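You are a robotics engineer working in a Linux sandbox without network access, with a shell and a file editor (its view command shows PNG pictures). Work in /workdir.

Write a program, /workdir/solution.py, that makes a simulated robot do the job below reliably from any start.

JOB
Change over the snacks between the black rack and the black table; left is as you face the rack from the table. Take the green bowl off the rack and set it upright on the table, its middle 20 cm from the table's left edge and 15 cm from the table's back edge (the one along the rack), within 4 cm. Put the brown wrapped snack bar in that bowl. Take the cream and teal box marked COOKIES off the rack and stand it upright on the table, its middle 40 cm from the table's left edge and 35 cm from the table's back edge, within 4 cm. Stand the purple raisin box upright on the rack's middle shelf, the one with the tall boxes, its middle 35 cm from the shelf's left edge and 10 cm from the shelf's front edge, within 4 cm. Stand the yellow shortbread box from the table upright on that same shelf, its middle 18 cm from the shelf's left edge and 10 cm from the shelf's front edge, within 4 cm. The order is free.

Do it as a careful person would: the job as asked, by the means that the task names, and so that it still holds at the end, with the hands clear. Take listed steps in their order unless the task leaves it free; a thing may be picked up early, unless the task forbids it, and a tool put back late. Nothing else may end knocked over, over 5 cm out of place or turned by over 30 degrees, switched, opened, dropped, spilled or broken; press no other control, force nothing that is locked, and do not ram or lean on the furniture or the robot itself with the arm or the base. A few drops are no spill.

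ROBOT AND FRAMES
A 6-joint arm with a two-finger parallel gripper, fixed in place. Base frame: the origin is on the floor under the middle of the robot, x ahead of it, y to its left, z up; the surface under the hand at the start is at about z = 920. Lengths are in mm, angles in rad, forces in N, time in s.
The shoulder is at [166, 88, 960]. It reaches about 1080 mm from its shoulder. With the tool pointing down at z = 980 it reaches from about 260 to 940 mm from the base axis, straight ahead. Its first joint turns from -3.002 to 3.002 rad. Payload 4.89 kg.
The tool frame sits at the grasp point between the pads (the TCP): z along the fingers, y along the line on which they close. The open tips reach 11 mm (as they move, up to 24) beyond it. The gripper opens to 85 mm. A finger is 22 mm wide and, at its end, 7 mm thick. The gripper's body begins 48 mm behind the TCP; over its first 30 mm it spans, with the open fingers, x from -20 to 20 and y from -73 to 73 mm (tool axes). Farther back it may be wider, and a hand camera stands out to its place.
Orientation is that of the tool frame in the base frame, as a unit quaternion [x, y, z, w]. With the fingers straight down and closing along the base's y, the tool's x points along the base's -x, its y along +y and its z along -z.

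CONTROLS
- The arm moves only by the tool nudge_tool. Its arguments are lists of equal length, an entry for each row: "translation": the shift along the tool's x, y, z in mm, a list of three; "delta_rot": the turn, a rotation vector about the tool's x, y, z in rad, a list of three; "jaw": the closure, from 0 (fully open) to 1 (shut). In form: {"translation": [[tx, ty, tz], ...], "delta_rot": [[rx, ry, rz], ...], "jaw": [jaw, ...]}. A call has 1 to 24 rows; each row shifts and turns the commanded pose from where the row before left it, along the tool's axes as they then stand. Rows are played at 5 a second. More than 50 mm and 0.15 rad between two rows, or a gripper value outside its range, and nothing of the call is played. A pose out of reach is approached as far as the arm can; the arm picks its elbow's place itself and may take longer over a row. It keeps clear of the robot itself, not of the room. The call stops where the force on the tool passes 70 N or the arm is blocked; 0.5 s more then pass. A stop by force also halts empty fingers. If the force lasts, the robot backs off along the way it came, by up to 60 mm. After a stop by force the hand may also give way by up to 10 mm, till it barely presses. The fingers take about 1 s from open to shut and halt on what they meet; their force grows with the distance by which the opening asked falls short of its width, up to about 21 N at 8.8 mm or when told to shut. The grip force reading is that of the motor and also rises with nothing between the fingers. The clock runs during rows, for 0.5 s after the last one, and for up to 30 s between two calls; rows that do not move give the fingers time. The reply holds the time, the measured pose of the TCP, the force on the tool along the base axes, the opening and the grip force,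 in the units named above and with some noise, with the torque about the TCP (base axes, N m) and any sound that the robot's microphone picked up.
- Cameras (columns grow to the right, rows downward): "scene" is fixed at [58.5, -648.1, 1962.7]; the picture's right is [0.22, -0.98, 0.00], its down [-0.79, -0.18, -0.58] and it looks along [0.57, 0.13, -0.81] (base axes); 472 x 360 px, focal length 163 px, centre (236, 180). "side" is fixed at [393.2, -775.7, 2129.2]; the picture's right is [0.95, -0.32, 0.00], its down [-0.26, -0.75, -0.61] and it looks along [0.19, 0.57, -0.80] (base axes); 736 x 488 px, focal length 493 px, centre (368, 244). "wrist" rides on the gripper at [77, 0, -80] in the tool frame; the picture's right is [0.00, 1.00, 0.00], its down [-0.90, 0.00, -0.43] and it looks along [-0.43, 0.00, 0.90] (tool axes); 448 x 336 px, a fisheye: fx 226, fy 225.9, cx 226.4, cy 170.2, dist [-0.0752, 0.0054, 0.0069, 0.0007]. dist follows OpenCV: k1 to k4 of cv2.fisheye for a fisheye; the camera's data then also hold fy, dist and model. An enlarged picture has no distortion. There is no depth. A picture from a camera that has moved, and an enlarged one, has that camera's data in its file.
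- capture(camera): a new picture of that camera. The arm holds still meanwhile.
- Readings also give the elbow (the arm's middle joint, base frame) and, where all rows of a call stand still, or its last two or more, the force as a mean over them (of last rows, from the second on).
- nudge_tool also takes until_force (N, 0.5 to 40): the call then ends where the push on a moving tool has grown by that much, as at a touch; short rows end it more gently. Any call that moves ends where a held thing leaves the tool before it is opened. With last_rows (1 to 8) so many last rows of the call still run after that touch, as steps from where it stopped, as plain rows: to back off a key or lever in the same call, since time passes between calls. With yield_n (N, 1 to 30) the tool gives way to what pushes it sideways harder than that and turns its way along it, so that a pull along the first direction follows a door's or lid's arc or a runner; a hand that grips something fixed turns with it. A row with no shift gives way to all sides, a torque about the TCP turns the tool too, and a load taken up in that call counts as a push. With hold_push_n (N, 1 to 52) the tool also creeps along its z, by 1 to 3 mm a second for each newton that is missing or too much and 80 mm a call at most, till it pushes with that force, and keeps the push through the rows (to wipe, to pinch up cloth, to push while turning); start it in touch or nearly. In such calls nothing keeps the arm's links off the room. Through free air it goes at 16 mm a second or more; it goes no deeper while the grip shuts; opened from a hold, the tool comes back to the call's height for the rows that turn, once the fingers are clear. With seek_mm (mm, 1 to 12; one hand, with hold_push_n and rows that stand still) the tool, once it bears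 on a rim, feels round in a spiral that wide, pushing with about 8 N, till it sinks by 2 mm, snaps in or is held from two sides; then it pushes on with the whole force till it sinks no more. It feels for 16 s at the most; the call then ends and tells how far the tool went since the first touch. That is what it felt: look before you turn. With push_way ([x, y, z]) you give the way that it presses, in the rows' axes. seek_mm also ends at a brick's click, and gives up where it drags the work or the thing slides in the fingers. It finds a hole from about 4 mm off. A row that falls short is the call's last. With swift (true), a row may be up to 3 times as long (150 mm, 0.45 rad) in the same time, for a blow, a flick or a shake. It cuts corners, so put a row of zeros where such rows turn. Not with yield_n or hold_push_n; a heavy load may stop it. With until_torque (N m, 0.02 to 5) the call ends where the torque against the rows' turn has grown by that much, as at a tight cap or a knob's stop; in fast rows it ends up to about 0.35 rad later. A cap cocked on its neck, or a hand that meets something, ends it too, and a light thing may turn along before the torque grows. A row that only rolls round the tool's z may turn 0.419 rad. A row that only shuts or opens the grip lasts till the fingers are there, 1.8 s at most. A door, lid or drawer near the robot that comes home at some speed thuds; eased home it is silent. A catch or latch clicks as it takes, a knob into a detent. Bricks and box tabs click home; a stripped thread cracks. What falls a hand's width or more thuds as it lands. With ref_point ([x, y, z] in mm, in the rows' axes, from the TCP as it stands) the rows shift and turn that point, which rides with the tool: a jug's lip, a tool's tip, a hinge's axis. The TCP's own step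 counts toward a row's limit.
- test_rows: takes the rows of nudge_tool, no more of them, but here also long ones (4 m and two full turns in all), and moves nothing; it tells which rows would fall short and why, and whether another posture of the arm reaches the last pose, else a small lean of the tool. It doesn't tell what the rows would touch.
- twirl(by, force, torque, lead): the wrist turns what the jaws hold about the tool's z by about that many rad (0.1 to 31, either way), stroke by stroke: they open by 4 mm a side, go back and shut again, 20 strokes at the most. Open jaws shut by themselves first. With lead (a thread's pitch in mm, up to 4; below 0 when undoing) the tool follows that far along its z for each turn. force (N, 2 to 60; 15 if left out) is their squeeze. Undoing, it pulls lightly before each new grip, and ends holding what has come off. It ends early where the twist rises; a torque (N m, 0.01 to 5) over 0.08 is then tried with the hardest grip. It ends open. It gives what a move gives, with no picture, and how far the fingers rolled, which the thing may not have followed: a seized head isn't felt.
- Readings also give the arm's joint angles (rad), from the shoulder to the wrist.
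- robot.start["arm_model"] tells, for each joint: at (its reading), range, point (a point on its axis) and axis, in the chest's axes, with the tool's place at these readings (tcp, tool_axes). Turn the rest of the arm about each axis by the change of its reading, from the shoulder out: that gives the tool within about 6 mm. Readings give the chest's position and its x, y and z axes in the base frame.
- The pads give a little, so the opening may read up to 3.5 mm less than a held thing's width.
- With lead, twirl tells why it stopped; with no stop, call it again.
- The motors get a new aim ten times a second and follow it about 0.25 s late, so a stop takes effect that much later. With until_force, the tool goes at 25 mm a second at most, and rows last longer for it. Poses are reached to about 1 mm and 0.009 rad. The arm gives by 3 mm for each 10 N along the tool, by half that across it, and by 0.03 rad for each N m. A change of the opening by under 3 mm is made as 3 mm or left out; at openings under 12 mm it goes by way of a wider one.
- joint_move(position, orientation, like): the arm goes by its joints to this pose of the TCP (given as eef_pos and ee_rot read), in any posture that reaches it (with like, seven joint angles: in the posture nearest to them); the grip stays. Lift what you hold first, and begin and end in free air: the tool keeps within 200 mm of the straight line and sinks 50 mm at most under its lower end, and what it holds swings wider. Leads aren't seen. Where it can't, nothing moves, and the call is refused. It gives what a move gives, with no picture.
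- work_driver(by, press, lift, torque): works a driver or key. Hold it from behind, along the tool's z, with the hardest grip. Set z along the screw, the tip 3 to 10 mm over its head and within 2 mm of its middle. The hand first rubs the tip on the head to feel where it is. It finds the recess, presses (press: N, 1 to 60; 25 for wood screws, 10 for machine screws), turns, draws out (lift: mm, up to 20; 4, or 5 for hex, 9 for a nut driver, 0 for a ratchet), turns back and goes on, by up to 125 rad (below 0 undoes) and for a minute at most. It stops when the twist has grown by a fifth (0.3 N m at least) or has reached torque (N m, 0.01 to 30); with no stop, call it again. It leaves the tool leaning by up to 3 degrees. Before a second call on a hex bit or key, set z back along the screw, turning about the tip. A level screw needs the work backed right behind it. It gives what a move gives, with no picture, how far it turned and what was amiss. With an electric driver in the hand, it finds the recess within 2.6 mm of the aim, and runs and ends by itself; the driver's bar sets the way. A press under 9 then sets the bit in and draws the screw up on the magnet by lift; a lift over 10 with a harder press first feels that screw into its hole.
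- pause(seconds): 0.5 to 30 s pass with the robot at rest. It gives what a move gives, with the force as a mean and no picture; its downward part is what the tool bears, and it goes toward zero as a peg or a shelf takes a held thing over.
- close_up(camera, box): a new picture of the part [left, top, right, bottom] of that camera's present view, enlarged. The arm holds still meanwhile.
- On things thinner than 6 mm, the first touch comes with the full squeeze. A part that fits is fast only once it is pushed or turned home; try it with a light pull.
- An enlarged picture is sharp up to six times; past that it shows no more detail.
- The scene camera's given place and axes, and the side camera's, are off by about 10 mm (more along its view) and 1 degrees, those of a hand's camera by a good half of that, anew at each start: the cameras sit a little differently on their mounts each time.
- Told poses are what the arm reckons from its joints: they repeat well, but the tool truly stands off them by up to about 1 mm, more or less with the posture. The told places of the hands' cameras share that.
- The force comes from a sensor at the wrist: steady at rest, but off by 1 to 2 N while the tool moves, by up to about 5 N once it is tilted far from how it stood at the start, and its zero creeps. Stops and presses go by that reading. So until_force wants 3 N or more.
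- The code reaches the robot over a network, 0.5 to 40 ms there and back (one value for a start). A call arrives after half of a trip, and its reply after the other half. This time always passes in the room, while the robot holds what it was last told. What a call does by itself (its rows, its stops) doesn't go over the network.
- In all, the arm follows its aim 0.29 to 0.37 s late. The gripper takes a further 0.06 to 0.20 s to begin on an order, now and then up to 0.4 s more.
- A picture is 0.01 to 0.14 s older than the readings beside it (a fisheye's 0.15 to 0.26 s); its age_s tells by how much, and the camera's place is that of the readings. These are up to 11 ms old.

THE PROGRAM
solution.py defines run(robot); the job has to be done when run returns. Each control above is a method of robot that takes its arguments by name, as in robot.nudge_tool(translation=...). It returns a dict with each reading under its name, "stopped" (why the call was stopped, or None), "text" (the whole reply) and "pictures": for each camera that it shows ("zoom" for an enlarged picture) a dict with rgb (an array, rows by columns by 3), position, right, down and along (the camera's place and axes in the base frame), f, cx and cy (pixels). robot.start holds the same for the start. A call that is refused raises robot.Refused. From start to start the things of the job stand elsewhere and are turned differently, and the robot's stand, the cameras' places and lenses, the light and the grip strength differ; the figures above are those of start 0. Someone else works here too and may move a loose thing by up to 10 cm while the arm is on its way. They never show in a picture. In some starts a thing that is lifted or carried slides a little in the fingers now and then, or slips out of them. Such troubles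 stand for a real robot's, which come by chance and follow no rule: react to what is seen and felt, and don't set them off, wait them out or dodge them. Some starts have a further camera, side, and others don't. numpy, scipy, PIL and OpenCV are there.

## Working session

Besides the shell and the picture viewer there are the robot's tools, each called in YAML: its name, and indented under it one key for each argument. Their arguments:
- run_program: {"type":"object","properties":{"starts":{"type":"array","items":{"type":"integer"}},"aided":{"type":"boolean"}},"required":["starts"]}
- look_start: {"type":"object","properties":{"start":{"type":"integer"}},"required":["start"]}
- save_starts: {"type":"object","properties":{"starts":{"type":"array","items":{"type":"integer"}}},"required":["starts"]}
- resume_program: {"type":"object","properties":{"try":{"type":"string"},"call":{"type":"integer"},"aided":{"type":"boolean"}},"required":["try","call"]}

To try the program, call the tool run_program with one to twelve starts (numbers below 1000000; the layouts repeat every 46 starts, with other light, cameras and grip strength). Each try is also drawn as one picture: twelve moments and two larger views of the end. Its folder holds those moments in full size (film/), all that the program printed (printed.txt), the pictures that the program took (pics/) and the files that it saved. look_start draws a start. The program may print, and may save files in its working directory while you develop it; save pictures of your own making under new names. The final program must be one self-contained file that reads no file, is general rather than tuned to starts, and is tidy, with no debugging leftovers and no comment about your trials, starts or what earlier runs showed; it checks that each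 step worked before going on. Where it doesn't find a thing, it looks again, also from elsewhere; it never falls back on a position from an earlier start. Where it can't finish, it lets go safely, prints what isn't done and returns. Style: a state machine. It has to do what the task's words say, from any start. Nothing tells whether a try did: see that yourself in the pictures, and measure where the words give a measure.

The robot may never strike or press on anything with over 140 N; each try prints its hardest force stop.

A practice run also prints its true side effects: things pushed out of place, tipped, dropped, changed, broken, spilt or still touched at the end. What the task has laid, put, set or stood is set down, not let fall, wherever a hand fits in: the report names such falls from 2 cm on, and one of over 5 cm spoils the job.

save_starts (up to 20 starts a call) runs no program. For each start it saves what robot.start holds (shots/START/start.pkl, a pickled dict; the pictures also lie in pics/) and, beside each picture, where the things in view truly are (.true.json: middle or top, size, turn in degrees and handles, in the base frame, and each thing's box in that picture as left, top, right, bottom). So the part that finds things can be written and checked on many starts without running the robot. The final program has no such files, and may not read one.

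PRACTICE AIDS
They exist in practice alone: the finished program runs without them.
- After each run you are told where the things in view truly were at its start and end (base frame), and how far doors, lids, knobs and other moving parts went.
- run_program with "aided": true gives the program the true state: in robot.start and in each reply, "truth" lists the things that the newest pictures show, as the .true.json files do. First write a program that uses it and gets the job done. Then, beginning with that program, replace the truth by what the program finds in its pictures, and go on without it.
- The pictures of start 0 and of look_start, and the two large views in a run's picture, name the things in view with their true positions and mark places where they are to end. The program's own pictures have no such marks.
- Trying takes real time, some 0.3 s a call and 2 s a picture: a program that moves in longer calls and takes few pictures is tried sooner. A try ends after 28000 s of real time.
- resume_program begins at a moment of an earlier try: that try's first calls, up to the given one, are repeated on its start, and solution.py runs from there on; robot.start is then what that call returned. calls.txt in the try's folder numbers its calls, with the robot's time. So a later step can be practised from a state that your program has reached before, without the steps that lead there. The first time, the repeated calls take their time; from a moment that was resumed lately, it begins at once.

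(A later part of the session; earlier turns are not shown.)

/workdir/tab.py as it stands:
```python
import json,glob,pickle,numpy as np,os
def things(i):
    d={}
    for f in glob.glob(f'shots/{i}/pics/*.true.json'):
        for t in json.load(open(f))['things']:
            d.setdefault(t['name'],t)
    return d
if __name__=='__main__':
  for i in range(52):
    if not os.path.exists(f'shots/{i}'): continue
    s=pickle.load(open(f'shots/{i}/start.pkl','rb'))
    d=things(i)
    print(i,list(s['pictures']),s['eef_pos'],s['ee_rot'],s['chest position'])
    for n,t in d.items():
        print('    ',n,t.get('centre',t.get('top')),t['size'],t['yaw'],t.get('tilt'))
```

```bash
cd /workdir; ls; wc -l src/*.py; cat src/00_head.py src/10_arm.py
```

```text
cal0.py
camlib.py
d1.py
dx0_0.npy
dx0_1.npy
e1.py
e2.py
e3.py
ex_base.py
exp_base.py
f1.py
f2.py
g1.py
kin0.py
m1.py
m2.py
m3.py
mont.py
o1.txt
o2.txt
offl.py
p1.py
pics
room0.py
runs
shots
showlog.py
solution.py
src
start0
tab.py
tab2.py
v
   17 src/00_head.py
  270 src/10_arm.py
   82 src/15_room.py
  159 src/20_motion.py
  270 src/30_plan.py
  798 total
"""Changes over the snacks between the rack and the table.

The hand camera finds the furniture and the things, a model of the arm plans every grip and path,
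and a state machine (class Job) carries the steps out and checks each of them.

Lengths are in mm and angles in rad. Once the furniture is found, everything is reckoned in the room
frame: its origin is on the floor under the table's back left corner, x runs to the right along the
back edge, y towards the rack and z up.
"""
import cv2
import numpy as np
from scipy.optimize import least_squares
from scipy.sparse.csgraph import dijkstra
from scipy.spatial.transform import Rotation

FAR_ENOUGH = 60.0
JOINT_LEVERS = np.array([700.0, 650, 500, 300, 260, 110])


# ----------------------------------------------------------------------------
# Small geometry
# ----------------------------------------------------------------------------
UP = np.array([0.0, 0.0, 1.0])
rad = np.radians


def vec(*values):
    return np.array(values, float)


def unit(v):
    return v / (np.linalg.norm(v, axis=-1, keepdims=True) + 1e-12)


def wrap(angle, period=2 * np.pi):
    return (angle + period / 2) % period - period / 2


def heading(angle):
    angle = np.asarray(angle, float)
    return np.stack([np.cos(angle), np.sin(angle), 0 * angle], -1)


def rotation(rotvec):
    return Rotation.from_rotvec(rotvec).as_matrix()


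def rotvec(matrix):
    return Rotation.from_matrix(matrix).as_rotvec()


def about_z(angle):
    return rotation(np.multiply.outer(angle, UP))


def grid(*axes):
    """Every combination of the given values, one array for each axis."""
    return [a.ravel() for a in np.meshgrid(*[np.asarray(a, float) for a in axes], indexing="ij")]


def aim(azimuth, dip, roll):
    """Tool axes for fingers that point along an azimuth, dipped under the horizon.

    The camera hangs under the hand at roll 0 and rides on top of it at roll pi.
    """
    azimuth, dip, roll = np.broadcast_arrays(azimuth, dip, roll)
    ahead = heading(azimuth)
    z = ahead * np.cos(dip)[..., None] - UP * np.sin(dip)[..., None]
    under = -ahead * np.sin(dip)[..., None] - UP * np.cos(dip)[..., None]
    x = under * np.cos(roll)[..., None] + np.cross(z, under) * np.sin(roll)[..., None]
    return np.stack([x, np.cross(z, x), z], -1)


class Pose:
    """A place p and axes R; both may be stacks of them."""

    def __init__(self, p, R=np.eye(3)):
        self.p, self.R = np.asarray(p, float), np.asarray(R, float)

    def __mul__(self, other):
        return Pose(self.p + (self.R @ other.p[..., None])[..., 0], self.R @ other.R)

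    def __getitem__(self, index):
        return Pose(self.p[index], self.R[index])

    def inverse(self):
        back = np.swapaxes(self.R, -1, -2)
        return Pose(-(back @ self.p[..., None])[..., 0], back)

    def apply(self, points):
        return points @ np.swapaxes(self.R, -1, -2) + self.p[..., None, :]

    def shifted(self, offset):
        return Pose(self.p + offset, self.R)

    def backed(self, distance):
        return Pose(self.p - self.R[..., 2] * np.asarray(distance, float)[..., None], self.R)

    def towards(self, other, share):
        share = np.asarray(share, float)[..., None]
        turn = rotation(share * rotvec(other.R @ self.R.T))
        return Pose(self.p + share * (other.p - self.p), turn @ self.R)

    @property
    def yaw(self):
        return np.arctan2(self.R[..., 1, 0], self.R[..., 0, 0])

    @property
    def tilt(self):
        return np.arccos(np.clip(self.R[..., 2, 2], -1, 1))


class Block:
    """A box that the robot keeps out of."""

    def __init__(self, pose, size):
        self.pose, self.half = pose, np.asarray(size, float) / 2

    @staticmethod
    def spanning(*ranges):
        ranges = np.array(ranges, float)
        return Block(Pose(ranges.mean(1)), ranges[:, 1] - ranges[:, 0])

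    def beyond(self, local):
        return np.abs(local) - self.half

    def distance(self, points):
        out = self.beyond((points - self.pose.p) @ self.pose.R)
        deepest = np.maximum(np.maximum(out[..., 0], out[..., 1]), out[..., 2])
        np.maximum(out, 0, out=out)
        return np.sqrt(np.einsum("...i,...i", out, out)) + np.minimum(deepest, 0)


class Drum(Block):
    """An upright cylinder that the robot keeps out of."""

    def beyond(self, local):
        out = np.abs(local) - self.half
        out[..., 0], out[..., 1] = np.hypot(local[..., 0], local[..., 1]) - self.half[0], -1e3
        return out


# ----------------------------------------------------------------------------
# The arm: kinematics, and its shape as balls (x, y, z, radius)
# ----------------------------------------------------------------------------
UPPER_ARM, FOREARM, SIDE_STEP, WRIST_LINK, HAND_LENGTH = 425.0, 392.0, 134.0, 100.0, 242.0
FULL_OPENING = 85.0
FOLDED = vec(0, -0.7, 1.65, 1.05, np.pi / 2, 0)
CAMERA_ON_HAND = Pose([77, 0, -80], np.array([[0, 1, 0], [-0.902, 0, -0.431], [-0.431, 0, 0.902]]).T)


def tip_reach(opening):
    """How far the finger tips stand beyond the TCP."""
    return np.interp(opening, [0, 20, 40, 60, 85], [24.5, 24.5, 23, 19.5, 11])


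def hand_balls(opening):
    """The gripper with its camera in the tool frame."""
    tip, half = tip_reach(opening), opening / 2
    elbow = np.interp(opening, [0, 40, 85], [55, 59, 65])
    balls = [(0, 0, -112, 40), (0, 0, -132, 40), (0, 0, -158, 42), (0, 0, -185, 41), (0, 0, -212, 41),
             (-43, 0, -94, 20), (-43, 0, -112, 20), (82, 0, -100, 22), (55, 0, -112, 12), (0, 0, -86, 30)]
    for side in (-1, 1):
        balls += [(x, side * y, -58, 10) for x in (-10, 10) for y in (6, 18)]
        balls += [(x, side * (half + 4), tip - 4, 4) for x in (-7, 7)]
        balls += [(x, side * (half + 7), tip - z, 7) for x in (-4, 4) for z in (14, 26)]
        balls += [(0, side * (half + 12), tip - 44, 14), (0, side * (half + 19), tip - 54, 14),
                  (0, side * (half + 19 + elbow) / 2, (tip - 54 - 88) / 2, 14), (0, side * elbow, -88, 14),
                  (0, side * 34, -76, 19)]
    return np.array(balls, float)


class Arm:
    def __init__(self, start):
        model = start["arm_model"]
        self.low, self.high = np.delete(np.array(model["range"], float), 2, axis=0).T
        self.pivot_on_base = vec(*start["chest position"]) + model["point"][0]
        self.stand_in(Pose(np.zeros(3)))

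    def stand_in(self, base):
        """From now on work in the frame in which the robot's base has this pose."""
        self.base = base
        self.pivot = base.apply(self.pivot_on_base[None])[0]
        self.own_blocks = [Block(base * Pose([-62, -178, 1120]), [62, 62, 660]),
                           Block(base * Pose([-55, -172, 1530]), [160, 160, 170]),
                           Block(base * Pose([20, -50, 500]), [300, 360, 620])]

    def links(self, q):
        q = np.atleast_2d(q)
        out, left = heading(q[:, 0] + self.base.yaw), heading(q[:, 0] + self.base.yaw + np.pi / 2)

        def leaning(angle):
            return out * np.sin(angle)[:, None] + UP * np.cos(angle)[:, None]

        elbow = self.pivot + UPPER_ARM * leaning(q[:, 1])
        wrist = elbow + FOREARM * leaning(q[:, 1] + q[:, 2])
        pitch = q[:, 1] + q[:, 2] - q[:, 3]
        link = leaning(pitch + np.pi / 2)
        z = -leaning(pitch) * np.sin(q[:, 4:5]) + left * np.cos(q[:, 4:5])
        x = -link * np.cos(q[:, 5:]) - np.cross(z, link) * np.sin(q[:, 5:])
        tcp = wrist + SIDE_STEP * left + WRIST_LINK * link + HAND_LENGTH * z
        return left, elbow, wrist, link, Pose(tcp, np.stack([x, np.cross(z, x), z], -1))

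    def forward(self, q):
        tool = self.links(q)[-1]
        return tool if np.ndim(q) == 2 else tool[0]

    def inverse(self, tool):
        """Joint angles for a stack of tool poses; rows of NaN where there are none."""
        p, R = np.reshape(tool.p, (-1, 3)), np.reshape(tool.R, (-1, 3, 3))
        x, z = R[..., 0], R[..., 2]
        centre = p - HAND_LENGTH * z - self.pivot
        with np.errstate(invalid="ignore", divide="ignore"):
            turn = np.arctan2(centre[:, 1], centre[:, 0]) - np.arcsin(SIDE_STEP / np.hypot(*centre.T[:2]))
            out, left = heading(turn), heading(turn + np.pi / 2)
            q5 = np.arccos(np.clip((z * left).sum(1), -1, 1))
            pitch = np.arctan2(-(z * out).sum(1), -z[:, 2])
            link = out * np.cos(pitch)[:, None] - UP * np.sin(pitch)[:, None]
            wrist = centre - WRIST_LINK * link
            far, high = (wrist * out).sum(1), wrist[:, 2]
            q3 = np.arccos((far ** 2 + high ** 2 - UPPER_ARM ** 2 - FOREARM ** 2) / (2 * UPPER_ARM * FOREARM))
            q2 = np.arctan2(far, high) - np.arctan2(FOREARM * np.sin(q3), UPPER_ARM + FOREARM * np.cos(q3))
            middle = (self.low[3] + self.high[3]) / 2
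            q4 = wrap(q2 + q3 - pitch - middle) + middle
            q6 = np.arctan2(-(x * np.cross(z, link)).sum(1), -(x * link).sum(1))
            q = np.stack([wrap(turn - self.base.yaw), q2, q3, q4, q5, q6], 1)
            q[~self.within_range(q)] = np.nan
        return q

    def within_range(self, q):
        """True where the joints are off their stops and the arm is off its singular postures."""
        inside = ((q > self.low + 0.04) & (q < self.high - 0.04)).all(1)
        wrist_out = (UPPER_ARM * np.sin(q[:, 1]) + FOREARM * np.sin(q[:, 1] + q[:, 2])
                     + WRIST_LINK * np.cos(q[:, 1] + q[:, 2] - q[:, 3]))
        return inside & (q[:, 2] > 0.14) & (np.abs(np.sin(q[:, 4])) > 0.25) & (wrist_out > 90)

    def clearance(self, q, opening, blocks, load=None, load_blocks=None):
        """The least gap between the robot (with the points of a load) and the blocks or itself."""
        q = np.atleast_2d(q)
        gaps = np.full(len(q), -np.inf)
        valid = np.flatnonzero(np.isfinite(q).all(1))
        for first in range(0, len(valid), 400):
            part = valid[first:first + 400]
            gaps[part] = self._clearance(q[part], opening, blocks, load, load_blocks)
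        return gaps

    def _clearance(self, q, opening, blocks, load, load_blocks):
        left, elbow, wrist, link, tool = self.links(q)
        shoulder = np.broadcast_to(self.pivot, elbow.shape)
        centre = tool.p - HAND_LENGTH * tool.R[..., 2]
        rods = [(shoulder + 138 * left, elbow + 138 * left, 48, 9), (elbow + 10 * left, elbow + 155 * left, 62, 4),
                (elbow + 7 * left, wrist + 7 * left, 43, 11), (wrist - 22 * left, wrist + 100 * left, 43, 5),
                (centre - 123 * link, centre - 30 * link, 43, 4), (centre - 26 * tool.R[..., 2], centre, 43, 2)]
        centres = [a[:, None] + np.linspace(0, 1, n)[:, None] * (b - a)[:, None] for a, b, _, n in rods]
        radii = [np.full(n, float(radius)) for _, _, radius, n in rods]
        hand = hand_balls(opening)
        outer, outer_radii = tool.apply(hand[:, :3]), hand[:, 3]
        points, sizes = np.concatenate(centres + [outer], 1), np.concatenate(radii + [outer_radii])
        gap = least_gap(points, sizes, blocks + self.own_blocks)
        if load is not None:
            carried = tool.apply(load)
            gap = np.minimum(gap, least_gap(carried, 0, (blocks if load_blocks is None else load_blocks)))
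            outer, outer_radii = np.concatenate([outer, carried], 1), np.concatenate([outer_radii, 0 * load[:, 0]])
        own = [(shoulder - 160 * UP, shoulder, 70), (shoulder, shoulder + 150 * left, 65)] + [r[:3] for r in rods[:3]]
        for a, b, radius in own:
            gap = np.minimum(gap, (distance_to_rod(outer, a, b) - outer_radii).min(1) - radius)
        for a, b, radius in own[:3]:
            gap = np.minimum(gap, distance_to_rod(np.concatenate(centres[3:], 1), a, b).min(1) - 43 - radius + 10)
        return gap


def least_gap(points, radii, blocks):
    """For each row of balls, the least gap to any block; gaps are told up to FAR_ENOUGH."""
    gap = np.full(len(points), FAR_ENOUGH)
    reach = np.max(radii) + FAR_ENOUGH
    low, high = points.min((0, 1)) - reach, points.max((0, 1)) + reach
    for block in blocks:
        extent = np.abs(block.pose.R) @ block.half
        if (block.pose.p + extent > low).all() and (block.pose.p - extent < high).all():
            gap = np.minimum(gap, (block.distance(points) - radii).min(1))
    return gap


def distance_to_rod(points, a, b):
    along, offset = (b - a)[:, None], points - a[:, None]
    share = np.clip((offset * along).sum(-1) / (along * along).sum(-1), 0, 1)
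    return np.linalg.norm(offset - share[..., None] * along, axis=-1)
```

```bash
cd /workdir; cat src/15_room.py src/20_motion.py
```

```text
# ----------------------------------------------------------------------------
# The furniture, in the room frame, and the things of the job
# ----------------------------------------------------------------------------
TABLE_Z, TABLE_LENGTH, TABLE_DEPTH = 920.0, 1475.0, 829.0
SHELF_Z, SHELF_LEFT, SHELF_FRONT = 1265.0, -81.0, 39.0
POSTS, POST_Y = (-72.0, 778.0), 45.0

TABLE = Block.spanning((0, TABLE_LENGTH), (-TABLE_DEPTH, 0), (0, TABLE_Z))
SHELF = Block.spanning((-90, 795), (34, 650), (1224, SHELF_Z))
RACK = [Block.spanning((-90, 795), (34, 650), (0, 957)), Block.spanning((-90, 795), (34, 650), (1538, 2300)),
        Block.spanning((300, 795), (10, 100), (1578, 1700))]
RACK += [Drum(Pose([x, POST_Y, 1150]), [42, 42, 2300]) for x in POSTS]
# Where the stock on the shelf and the gear on the table are kept.
STOCK = [Block.spanning((632, 700), (45, 245), (SHELF_Z, 1430)), Block.spanning((-20, 400), (465, 650), (SHELF_Z, 1490)),
         Block.spanning((400, 795), (350, 650), (SHELF_Z, 1490)), Block.spanning((0, 120), (-670, -390), (900, 955)),
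         Block.spanning((790, TABLE_LENGTH), (-TABLE_DEPTH, -400), (TABLE_Z, 1000))]
FURNITURE = [TABLE, SHELF] + RACK + STOCK
# Where a thing that has not been seen yet may stand.
UNSEEN_ON_TABLE = Block.spanning((40, 760), (-560, 0), (TABLE_Z, TABLE_Z + 140))
UNSEEN_ON_SHELF = Block.spanning((60, 640), (30, 470), (SHELF_Z, SHELF_Z + 140))


class Thing:
    """A box. Its axes: x along its length, y through its thickness, z up when it stands upright."""
    grip_force = 15.0

    def __init__(self, name, size, home_z, goal):
        self.name, self.size, self.home_z, self.goal = name, vec(*size), home_z, goal and vec(*goal)
        self.width, self.pose, self.views = self.size[1], None, []

    def block(self, pose=None):
        return Block(pose or self.pose, self.size)

    def outline(self):
        """Points on the edges, in the thing's own frame."""
        points = np.stack(grid(*[np.linspace(-0.5, 0.5, int(side / 28) + 2) for side in self.size]), 1)
        return points[(np.abs(points) > 0.49).sum(1) >= 2] * self.size

    def foot_z(self, pose=None):
        return (pose or self.pose).apply(self.outline())[..., 2].min(-1)

    @property
    def on_shelf(self):
        return (self.home_z if self.pose is None else self.pose.p[2]) > SHELF_Z - 30

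    @property
    def upright(self):
        return self.pose.tilt < 0.2

    def standing_at(self, places, yaws):
        return Pose(places + UP * self.size[2] / 2, about_z(yaws))


class Bar(Thing):
    grip_force = 7.0


class Bowl(Thing):
    PROFILE = np.array([(31, 0), (45, 9), (57, 23), (66, 38), (71, 49)], float)
    WALL_SLOPE = rad(62)

    def __init__(self, *details):
        super().__init__(*details)
        self.width = 5.0

    def block(self, pose=None):
        return Drum(pose or self.pose, self.size)

    def outline(self):
        ring = heading(np.linspace(0, 2 * np.pi, 16, endpoint=False))
        return np.concatenate([ring * r + UP * (z - self.size[2] / 2) for r, z in self.PROFILE[::2]])


def job_things():
    """The things in the order in which they are best moved."""
    return [Bowl("green bowl", (142, 142, 49), SHELF_Z, (200, -150, TABLE_Z)),
            Thing("cookie box", (162, 37, 124), SHELF_Z, (400, -350, TABLE_Z)),
            Thing("shortbread box", (150, 45, 75), TABLE_Z, (SHELF_LEFT + 180, SHELF_FRONT + 100, SHELF_Z)),
            Thing("raisin box", (98, 36, 135), TABLE_Z, (SHELF_LEFT + 350, SHELF_FRONT + 100, SHELF_Z)),
            Bar("snack bar", (125, 34, 21), TABLE_Z, None)]


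# ----------------------------------------------------------------------------
# Paths
# ----------------------------------------------------------------------------
class Trouble(Exception):
    """A step did not work out; the job looks again and goes on from what it sees."""


class Space:
    """What a move has to keep clear of, with the hand as it is for that move."""

    def __init__(self, arm, blocks, opening, load=None, load_blocks=None):
        self.arm, self.blocks, self.opening, self.load, self.load_blocks = arm, blocks, opening, load, load_blocks

    def gaps(self, q):
        return self.arm.clearance(q, self.opening, self.blocks, self.load, self.load_blocks)

    def gaps_at(self, tools):
        return self.gaps(self.arm.inverse(tools))

    def straight(self, a, b):
        """Joint angles along the straight way between two tool poses, or None."""
        steps = max(np.linalg.norm(b.p - a.p) / 8, np.linalg.norm(rotvec(b.R @ a.R.T)) / 0.025)
        path = self.arm.inverse(a.towards(b, np.linspace(0, 1, int(steps) + 2)))
        return path if np.abs(np.diff(path, axis=0)).max() < 0.2 else None

    def by_joints(self, a, b):
        path = np.linspace(a, b, int(np.abs((b - a) * JOINT_LEVERS).sum() / 14) + 2)
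        return path if self.arm.within_range(path[1:]).all() else None

    def _leg(self, a, b, ends, margin):
        """A clear way from a to b; near the route's ends the margin shrinks to what there is."""
        ways = [lambda: self.straight(self.arm.forward(a), self.arm.forward(b))]
        if self.load is None:
            ways.insert(0, lambda: self.by_joints(a, b))
        for way in ways:
            path = way()
            if path is None or np.abs(path[[0, -1]] - [a, b]).max() > 0.05:
                continue
            wanted = np.full(len(path), margin)
            for end, gap in ends:
                wanted = np.minimum(wanted, gap - 2 + 0.04 * np.abs((path - end) * JOINT_LEVERS).sum(1))
            if (self.gaps(path[::5]) >= wanted[::5]).all() and (self.gaps(path) >= wanted).all():
                return path
        return None

    def _stations(self, start, goal, count, rng):
        """Postures to pass through: round both ends, and between them."""
        a, b = self.arm.forward(start), self.arm.forward(goal)
        share = np.clip(rng.uniform(-0.6, 1.6, count), 0, 1)
        tools = a.towards(b, share)
        spread = rng.uniform(0.1, 1, (count, 1))
        offset = rng.normal([0, -90, 40], [160, 160, 110], (count, 3)) * spread
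        turn = rng.normal(0, 0.8, count) * spread[:, 0] ** 2
        turn[::4] = rng.uniform(-np.pi, np.pi, len(turn[::4]))
        q = self.arm.inverse(Pose(tools.p + offset, about_z(turn) @ tools.R))
        if self.load is None:
            blend = start + share[:, None] * (goal - start) + rng.normal(0, 0.45, (count, 6)) * spread
            folded = blend.copy()
            folded[:, 1:4] = FOLDED[1:4] + rng.normal(0, 0.3, (count, 3))
            extra = np.concatenate([blend, folded[::2]])
            q = np.concatenate([q, extra[self.arm.within_range(extra)]])
        return rng.permutation(q[np.isfinite(q).all(1)])

    def route(self, start, goal, margin=22.0):
        """The shortest clear path that is found between two postures, or None."""
        ends = list(zip((start, goal), self.gaps(np.array([start, goal]))))
        direct = self._leg(start, goal, ends, margin)
        if direct is not None:
            return direct
        rng = np.random.default_rng(1)
        for count, margin in ((60, margin), (160, margin * 0.7), (260, margin * 0.45)):
            stations = self._stations(start, goal, count * 5, rng)
            nodes = np.concatenate([[start, goal], stations[self.gaps(stations) > margin + 1][:count]])
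            cost = np.linalg.norm((nodes[:, None] - nodes) * JOINT_LEVERS, axis=-1) ** 1.15 + 150
            legs = {}
            while len(legs) < count * 3:
                before = dijkstra(cost, indices=1, return_predecessors=True)[1]
                if before[0] < 0:
                    break
                chain = [0]
                while chain[-1] != 1:
                    chain.append(before[chain[-1]])
                pairs = list(zip(chain, chain[1:]))
                for i, j in pairs:
                    if (i, j) not in legs:
                        legs[i, j] = self._leg(nodes[i], nodes[j], ends, margin)
                    if legs[i, j] is None:
                        cost[i, j] = cost[j, i] = 0
                        break
                else:
                    return np.concatenate([legs[pair] for pair in pairs])
        return None


class Driver:
    """Sends moves to the robot and keeps its last reading, in the arm's working frame."""

    def __init__(self, robot):
        self.robot, self.reading, self.arm, self.jaw = robot, robot.start, Arm(robot.start), 0.0

    @property
    def tool(self):
        return self.arm.base * Pose(self.reading["eef_pos"], Rotation.from_quat(self.reading["ee_rot"]).as_matrix())

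    @property
    def joints(self):
        return np.delete(np.array(self.reading["joint angles"], float), 2)

    @property
    def opening(self):
        return self.reading["opening"]

    @property
    def force(self):
        return self.arm.base.R @ self.reading["wrist_force"]

    def play(self, tools, jaws=None, **options):
        """Goes through up to 24 tool poses; tells why the call was stopped, if it was."""
        now = self.tool
        before = Pose(np.concatenate([[now.p], tools.p[:-1]]), np.concatenate([[now.R], tools.R[:-1]]))
        steps = before.inverse() * tools
        jaws = np.full(len(tools.p), self.jaw) if jaws is None else np.asarray(jaws, float)
        self.reading = self.robot.nudge_tool(translation=steps.p.tolist(), delta_rot=rotvec(steps.R).tolist(),
                                             jaw=jaws.tolist(), **options)
        self.jaw = float(jaws[-1])
        return self.reading["stopped"]

    def hold_still(self, rows=3, jaws=None):
        rows = rows if jaws is None else len(jaws)
        self.play(self.tool.towards(self.tool, np.zeros(rows)), jaws)

    def set_opening(self, opening, rows=1):
        """Moves the fingers, gently if there are several rows for it."""
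        jaw = float(np.clip(1 - opening / FULL_OPENING, 0, 1))
        ramp = np.linspace(np.clip(1 - self.opening / FULL_OPENING, 0, 1), jaw, rows + 1)[1:]
        self.hold_still(jaws=np.concatenate([ramp, [jaw, jaw]]))

    def follow(self, path, pace, **options):
        """Plays a path of postures, with pace as a share of the top speed and with soft starts and ends."""
        tools = self.arm.forward(path)
        shifts = np.linalg.norm(np.diff(tools.p, axis=0), axis=1)
        turns = np.linalg.norm(rotvec(tools.R[1:] @ np.swapaxes(tools.R[:-1], 1, 2)), axis=1)
        effort = np.maximum.reduce([shifts / 44, turns / 0.13, np.abs(np.diff(path, axis=0)).max(1) / 0.15])
        along = np.concatenate([[0], np.cumsum(effort / pace + 1e-9)])
        calls = int(along[-1] / 20.5) + 1
        for call in range(calls):
            length = along[-1] / calls
            rows = int(np.ceil(length)) + 3
            speed = np.minimum(np.minimum(np.arange(1, rows + 1), np.arange(rows, 0, -1)) / 4, 1)
            marks = length * (call + np.cumsum(speed) / speed.sum())
            leg = self.arm.forward(np.stack([np.interp(marks, along, column) for column in path.T], 1))
            stopped = self.play(leg, **options)
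            if stopped:
                return stopped
            if np.linalg.norm(self.tool.p - leg.p[-1]) > 12:
                return "the arm fell short"
        return None
```

```bash
cd /workdir; cat src/30_plan.py; cat offl.py p1.py
```

```text
# ----------------------------------------------------------------------------
# Grips, places and viewpoints
# ----------------------------------------------------------------------------
class Options:
    """Equally long stacks of candidates that are filtered and sorted together."""

    def __init__(self, **stacks):
        self.__dict__.update(stacks)

    def __getitem__(self, index):
        return Options(**{name: stack[index] for name, stack in vars(self).items()})

    def __len__(self):
        return len(self.cost)

    def cheapest_first(self):
        return self[np.argsort(self.cost, kind="stable")[:np.isfinite(self.cost).sum()]]


def crowding(gap, least, ample):
    """A cost that grows as a gap shrinks from ample to least, and forbids less."""
    with np.errstate(invalid="ignore"):
        return np.where(gap >= least, 30 * np.clip((ample - gap) / (ample - least), 0, 1) ** 2, np.inf)


def hand_gap(tools, opening, block):
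    balls = hand_balls(opening)
    return (block.distance(tools.apply(balls[:, :3])) - balls[:, 3]).min(-1)


def box_grips(thing):
    """Grips across the thickness of a box that stands on a narrow side.

    A grip is: tool (where the fingers close), way_in (their direction), hold (the thing in the tool
    frame once they have closed) and cost. A skewed grip turns the box as the fingers close.
    """
    pose = thing.pose
    lengthwise = np.cross(pose.R[:, 1], UP)
    if np.linalg.norm(lengthwise) < 0.9:
        return None
    length, height = np.abs(unit(lengthwise) @ pose.R) @ thing.size, np.abs(pose.R[2]) @ thing.size
    end, skew, dip, roll, inset, depth = grid(
        [0, np.pi], rad([0, -8, 8, -16, 16, -24, 24]), rad(np.r_[12:30:3, 30:76:5]), [0, np.pi],
        [20, 30, 42, 56, length / 2], [12, 20, 32])
    azimuth = np.arctan2(lengthwise[1], lengthwise[0]) + end
    point = pose.p - heading(azimuth) * (length / 2 - inset)[:, None] + UP * (height / 2 - depth)[:, None]
    tool, square = Pose(point, aim(azimuth + skew, dip, roll)), Pose(point, aim(azimuth, dip, roll))
    lever = np.abs(length / 2 - inset - 5 * np.cos(dip))
    cost = 0.012 * lever ** 2 + 0.04 * np.degrees(skew) ** 2 + 8 * (depth < 15) + 2 * (roll > 0)
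    cost += crowding(np.minimum(hand_gap(tool, FULL_OPENING, thing.block()), 99), 5, 10)
    cost[palm_gap(square, thing) < 5] = np.inf
    way_in = unit(tool.R[..., 2] * [1, 1, 0.25 if thing.on_shelf else 1])
    return Options(tool=tool, way_in=way_in, hold=square.inverse() * pose, cost=cost)


def palm_gap(tools, thing):
    """The gap between a gripped thing and the hand, fingers aside."""
    balls = hand_balls(thing.width)
    balls = balls[balls[:, 2] < -50]
    return (thing.block().distance(tools.apply(balls[:, :3])) - balls[:, 3]).min(-1)


def box_pinches(thing):
    """Slanted pinches low on an end of an upright box, for one that offers no square grip."""
    pose, (length, thickness, height) = thing.pose, thing.size
    end, skew, dip, roll, level = grid([0, np.pi], rad(np.arange(-57.5, 58, 2.5)), rad(np.arange(5, 33, 2.5)),
                                       [0, np.pi], [0.36, 0.5, 0.68])
    azimuth, slant, side = pose.yaw + end, np.abs(skew), np.where(skew >= 0, 1, -1)[:, None]
    corner = pose.p - heading(azimuth) * length / 2 + heading(azimuth + np.pi / 2) * side * thickness / 2
    cover = np.clip((FULL_OPENING - 10 - thickness / np.cos(slant)) / np.maximum(np.tan(slant), 1e-3), 5, 30)
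    across = np.minimum((thickness / np.cos(slant) + cover * np.tan(slant)) / 2, 39)
    way_in = heading(azimuth + skew)
    rise = UP * (height * (level - 0.5))[:, None]
    point = corner + way_in * (cover - 11)[:, None] - heading(azimuth + skew + np.pi / 2) * side * across[:, None]
    square = Pose(pose.p - heading(azimuth) * (length / 2 - 20 + 12 * slant[:, None]) + rise, aim(azimuth, dip, roll))
    cost = np.degrees(slant) + 0.15 * np.maximum(np.degrees(slant) - 42, 0) ** 2 + 12 * level
    return Options(tool=Pose(point + rise, aim(azimuth + skew, dip, roll)), way_in=way_in,
                   hold=square.inverse() * pose, cost=cost)


def bar_grips(bar):
    """Grips from above on the middle of the bar."""
    if abs(bar.pose.R[2, 1]) > 0.5:
        return None
    end, skew, dip, slide = grid([0, np.pi], rad([0, -10, 10]), rad([55, 65, 75, 90, 105, 115]), [0, -15, 15, -28, 28])
    azimuth = bar.pose.yaw + end
    axes, square = aim(azimuth + skew, dip, 0), aim(azimuth, dip, 0)
    tips = bar.pose.p + bar.pose.R[:, 0] * slide[:, None] + UP * (11 * np.abs(np.cos(dip)) - 6)[:, None]
    point = tips - axes[..., 2] * tip_reach(bar.width)
    cost = 0.3 * np.abs(np.degrees(dip) - 90) + 0.1 * np.degrees(skew) ** 2 + 0.6 * np.abs(slide)
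    return Options(tool=Pose(point, axes), way_in=axes[..., 2], hold=Pose(point, square).inverse() * bar.pose, cost=cost)


def bowl_grips(bowl):
    """Grips on the bowl's wall, one finger inside and one outside; the wall swings parallel to them."""
    if not bowl.upright:
        return None
    azimuth, dip, roll = grid(rad(np.arange(0, 360, 5)), rad(np.arange(28, 63, 3.4)), [np.pi / 2, -np.pi / 2])
    wall = bowl.pose.p - heading(azimuth) * 62 + UP * (36 - bowl.size[2] / 2)
    tool = Pose(wall, aim(azimuth, dip, roll)).backed(9 + 0 * dip)
    square = Pose(wall, aim(azimuth, Bowl.WALL_SLOPE, roll)).backed(9 + 0 * dip)
    return Options(tool=tool, way_in=tool.R[..., 2], hold=square.inverse() * bowl.pose,
                   cost=0.03 * np.degrees(Bowl.WALL_SLOPE - dip) ** 2)


class Planner:
    def __init__(self, driver, things):
        self.driver, self.arm, self.things = driver, driver.arm, things
        self.bowl = things[0]

    def blocks(self, *but):
        """All that is in the room, but for the given things and blocks."""
        found = [block for block in FURNITURE if block not in but]
        for thing in self.things:
            if thing not in but:
                unseen = UNSEEN_ON_SHELF if thing.on_shelf else UNSEEN_ON_TABLE
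                found.append(unseen if thing.pose is None else thing.block())
        return found

    def space(self, opening, *but):
        return Space(self.arm, self.blocks(*but), opening)

    def carrying(self, thing, hold, *load_may_touch):
        return Space(self.arm, self.blocks(thing), thing.width, hold.apply(thing.outline()),
                     self.blocks(thing, *load_may_touch))

    @staticmethod
    def opening_for(thing):
        return {Bowl: 38.0, Bar: 62.0}.get(type(thing), FULL_OPENING)

    def grips(self, thing, pinch=False):
        """The grips that the arm can make, best first, each with a pose before it and one after it."""
        maker = box_pinches if pinch else {Bowl: bowl_grips, Bar: bar_grips}.get(type(thing), box_grips)
        grips = maker(thing)
        if grips is None:
            return []
        grips = grips.cheapest_first()
        opening = self.opening_for(thing)
        run_up = {Bowl: 50, Bar: 70}.get(type(thing), 75)
        grips.before = grips.tool.shifted(-grips.way_in * run_up)
        grips.cost += crowding(self.space(opening, thing, TABLE).gaps_at(grips.tool), 5, 18)
        grips.cost[hand_gap(grips.tool, opening, TABLE) < 3] = np.inf
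        grips.cost[Space(self.arm, [TABLE], opening).gaps_at(grips.tool.shifted(UP * 10)) < 12] = np.inf
        grips = grips.cheapest_first()
        grips.cost += crowding(self.space(opening).gaps_at(grips.before), 7, 20)
        grips.cost += self.strain(self.arm.inverse(grips.tool))
        return grips.cheapest_first()

    def strain(self, q):
        """A cost for postures with little room to move on."""
        to_stop = np.minimum(q - self.arm.low, self.arm.high - q)[:, [0, 3, 5]].min(1)
        cost = crowding(q[:, 2], 0.14, 0.5) + crowding(to_stop, 0.04, 0.15) + crowding(np.sin(q[:, 4]), 0.25, 0.4)
        return cost / 3

    def lift_off(self, thing, tool, hold, low=False):
        """The pose to which a gripped thing is first raised."""
        support = SHELF if thing.on_shelf else TABLE
        space = self.carrying(thing, hold, support, *([self.bowl] if isinstance(thing, Bar) else []))
        rise, back = grid([10] if low else [10, 16, 24, 32] if thing.on_shelf else [25, 45], [0, 12, 25, 45])
        tools = Pose(tool.p + UP * rise[:, None] + unit((self.arm.pivot - tool.p) * [1, 1, 0]) * back[:, None],
                     np.tile(tool.R, (len(rise), 1, 1)))
        q = self.arm.inverse(tools)
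        cost = crowding(space.gaps(q), 2, 22) + self.strain(q) - 0.5 * rise + 0.15 * back
        return tools[np.argmin(cost)] if np.isfinite(cost).any() else None

    def goal_poses(self, thing):
        """Poses in which the thing has reached its goal, and what each costs."""
        if isinstance(thing, Bar):
            yaw = rad(np.arange(0, 360, 15))
            places = self.bowl.pose.p + UP * 19 - heading(yaw) * 8
            return Pose(places, about_z(yaw) @ rotation([0, rad(20), 0])), 0 * yaw
        yaw, dx, dy = grid(rad(np.arange(0, 360, 10)), [0, -13, 13], [0, -13, 13])
        return thing.standing_at(thing.goal + np.stack([dx, dy, 0 * dx], 1), yaw), np.hypot(dx, dy) * 1.2

    def places(self, thing, hold, poses, cost, low=False):
        """Of the poses for a held thing, those that the arm can set it down in and draw back from."""
        support = SHELF if poses.p[0, 2] > SHELF_Z else TABLE
        touched = [self.bowl] if isinstance(thing, Bar) else []
        places = Options(pose=poses, tool=poses * hold.inverse(), cost=cost.copy())
        q = self.arm.inverse(places.tool)
        places.cost += self.strain(q) + 0.004 * np.linalg.norm((q - self.driver.joints) * JOINT_LEVERS, axis=1)
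        places = places.cheapest_first()
        opening = self.release_opening(thing)
        down = Space(self.arm, self.blocks(thing, *touched), opening, hold.apply(thing.outline()),
                     self.blocks(thing, support, *touched))
        places.cost += crowding(down.gaps_at(places.tool), 6, 24)
        places = places.cheapest_first()
        places.above = places.tool.shifted(UP * (10 if low else 24 if support is SHELF else 45))
        places.cost += crowding(self.carrying(thing, hold, support).gaps_at(places.above), 7, 20)
        way_out = places.tool.R[..., 2] * [1, 1, 0.3 if support is SHELF and not isinstance(thing, Bowl) else 1]
        places.after = places.tool.shifted(-unit(way_out) * 70)
        places.cost += crowding(self.space(opening, thing).gaps_at(places.after), 7, 20)
        return places.cheapest_first()

    @staticmethod
    def release_opening(thing):
        return {Bowl: 34.0, Bar: 50.0}.get(type(thing), thing.width + 32)

    def carry_route(self, thing, hold, start, place, low=False):
        space = self.carrying(thing, hold, *([SHELF] if low else []))
        return space.route(start, self.arm.inverse(place.above)[0], 12 if low else 22)

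    def transfer(self, thing, poses, cost, pinch=False, tries=4):
        """The best grip with which the thing can be taken to one of the poses, or None."""
        grips, pairs, known = self.grips(thing, pinch), [], {}
        for i in range(len(grips)):
            grip = grips[i]
            if len(known) > 90 or (len(pairs) >= tries and grip.cost > sorted(pairs)[tries - 1][0] - 6):
                break
            key = tuple(np.round(grip.hold.p / 6)) + tuple(np.round(grip.hold.R[:, 2], 2))
            if key not in known:
                known[key] = len(self.places(thing, grip.hold, poses, cost, pinch)[:1]) and \
                    self.places(thing, grip.hold, poses, cost, pinch).cost[0] + 1e-6
            if known[key]:
                pairs.append((grip.cost + known[key], i))
        for total, i in sorted(pairs)[:tries]:
            grip = grips[i]
            raised = self.lift_off(thing, grip.tool, grip.hold, pinch)
            if raised is None:
                continue
            place = self.places(thing, grip.hold, poses, cost, pinch)[0]
            if self.carry_route(thing, grip.hold, self.arm.inverse(raised)[0], place, pinch) is None:
                continue
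            path = self.space(self.opening_for(thing)).route(self.driver.joints, self.arm.inverse(grip.before)[0])
            if path is not None:
                return Options(grip=grip, path=path, poses=poses, pose_cost=cost, low=pinch, total=total, place=place)
        return None

    def parking_poses(self, thing):
        """Upright poses on the thing's own surface from which it is easy to take it on."""
        if thing.on_shelf:
            x, y, turn = grid(np.arange(300, 520, 35), [135, 160], rad(np.arange(0, 360, 10)))
            z = SHELF_Z
        else:
            x, y, turn = grid(np.arange(200, 620, 80), np.arange(-600, -140, 90), rad(np.arange(0, 360, 20)))
            z = TABLE_Z
        poses = thing.standing_at(np.stack([x, y, 0 * x + z], 1), turn)
        offset = poses.p - self.arm.pivot
        bearing = np.arctan2(offset[:, 1], offset[:, 0])
        facing = wrap(turn - (rad(72) if thing.on_shelf else bearing), np.pi)
        cost = 0.03 * np.degrees(facing) ** 2 + 0.1 * np.abs(np.hypot(offset[:, 0], offset[:, 1]) - 650)
        cost += 0.03 * np.linalg.norm(poses.p - thing.pose.p, axis=1)
        for other in self.things:
            if other is not thing and other.goal is not None and other.goal[2] == z and not thing.on_shelf:
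                cost[np.linalg.norm((poses.p - other.goal)[:, :2], axis=1) < 190] = np.inf
        keep = np.argsort(cost)[:250]
        return poses[keep], cost[keep]

    def viewpoints(self, target, distance, opening, hidden=()):
        """Tool poses, best first, from which the hand camera sees a point freely and from high up."""
        azimuth, dip, roll, scale, aside = grid(rad(np.arange(-150, 180, 15)), rad(np.arange(0, 116, 11.5)),
                                                rad([0, 90, -90, 165, -165]), [0.8, 1, 1.25, 1.55], [-0.25, 0.1])
        axes = aim(azimuth, dip, roll)
        sight = unit(axes @ CAMERA_ON_HAND.R[:, 2] + (axes @ CAMERA_ON_HAND.R[:, 1]) * aside[:, None])
        eye = target - sight * (distance * scale)[:, None]
        views = Options(tool=Pose(eye - axes @ CAMERA_ON_HAND.p, axes), eye=eye, sight=sight)
        q = self.arm.inverse(views.tool)
        views.cost = (self.strain(q) + 40 * np.abs(np.log(scale)) + 0.7 * np.degrees(np.arccos(-sight[:, 2]))
                      + 0.012 * np.linalg.norm((q - self.driver.joints) * JOINT_LEVERS, axis=1))
        views = views.cheapest_first()
        ray = views.eye[:, None] + np.linspace(0, 0.8, 16)[:, None] * (target - views.eye)[:, None]
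        views.cost += crowding(least_gap(ray, 0, self.blocks(*hidden, *self.unseen())), 15, 45)
        views = views.cheapest_first()[:2500]
        views.cost += crowding(self.space(opening).gaps_at(views.tool), 28, 55)
        return views.cheapest_first()

    def unseen(self):
        return [thing for thing in self.things if thing.pose is None]
import glob,pickle,time,sys
def load_src(upto='99'):
    return ''.join(open(f).read() for f in sorted(glob.glob('/workdir/src/*.py')) if f.split('/')[-1][:2]<=upto)
exec(compile(load_src(),'all','exec'))
from tab import things as _things
np.set_printoptions(suppress=True,precision=2,linewidth=170)
TN={'green bowl':'bowl'}
def true_room(i):
    T=_things(i%46)['black table']; return Pose(vec(*T['top'][:2],0),about_z(rad(T['yaw'])))*Pose([-737.2,414.5,0])
class FakeRobot:
    def __init__(s,i): s.start=pickle.load(open(f'/workdir/shots/{i}/start.pkl','rb'))
def setup(i):
    d=Driver(FakeRobot(i%46)); base=true_room(i).inverse(); d.arm.stand_in(base); th=job_things(); tr=_things(i%46)
    for t in th: r=tr[TN.get(t.name,t.name)]; t.pose=base*Pose(r['centre'],about_z(rad(r['yaw'])))
    return d,th,Planner(d,th)
def setq(d,q):
    d.reading=dict(d.reading); d.reading['joint angles']=np.insert(q,2,0)
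def desc(tool):
    z=tool.R[:,2]; return f'az{np.degrees(np.arctan2(z[1],z[0])):.0f} dip{np.degrees(np.arcsin(-z[2])):.0f} cam{tool.R[2,0]:.1f}'
from offl import *
for i in eval(sys.argv[1]):
    d,th,pl=setup(i); q=FOLDED.copy(); q[0]=max(-d.arm.base.yaw-.2,-1.3); setq(d,q); s=f'{i}:'; t0=time.time()
    todo=list(th); n=0
    while todo and n<9:
        n+=1; done=False
        for t in todo:
            if t.name=='snack bar' and th[0] in todo: continue
            p=pl.transfer(t,*pl.goal_poses(t)); tag=''
            if p is None and t.name=='cookie box':
                p=pl.transfer(t,*pl.parking_poses(t),pinch=True); tag='PINCH'
            if p is None: s+=f' [{t.name[:5]} NO]'; continue
            sk=np.degrees(wrap(np.arctan2(p.grip.tool.R[1,2],p.grip.tool.R[0,2])-t.pose.yaw,np.pi))
            s+=f' [{t.name[:5]}{tag} {p.grip.cost:.0f}+{p.total-p.grip.cost:.0f}'+(f' sk{sk:.0f}' if 'box' in t.name else '')+f' d{np.degrees(np.arcsin(-p.grip.tool.R[2,2])):.0f}]'
            t.pose=p.place.pose; setq(d,d.arm.inverse(p.place.after)[0])
            if not tag: todo.remove(t)
            done=True; break
        if not done: s+=' STUCK'; break
    print(s,f'{time.time()-t0:.0f}s',flush=True)
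```

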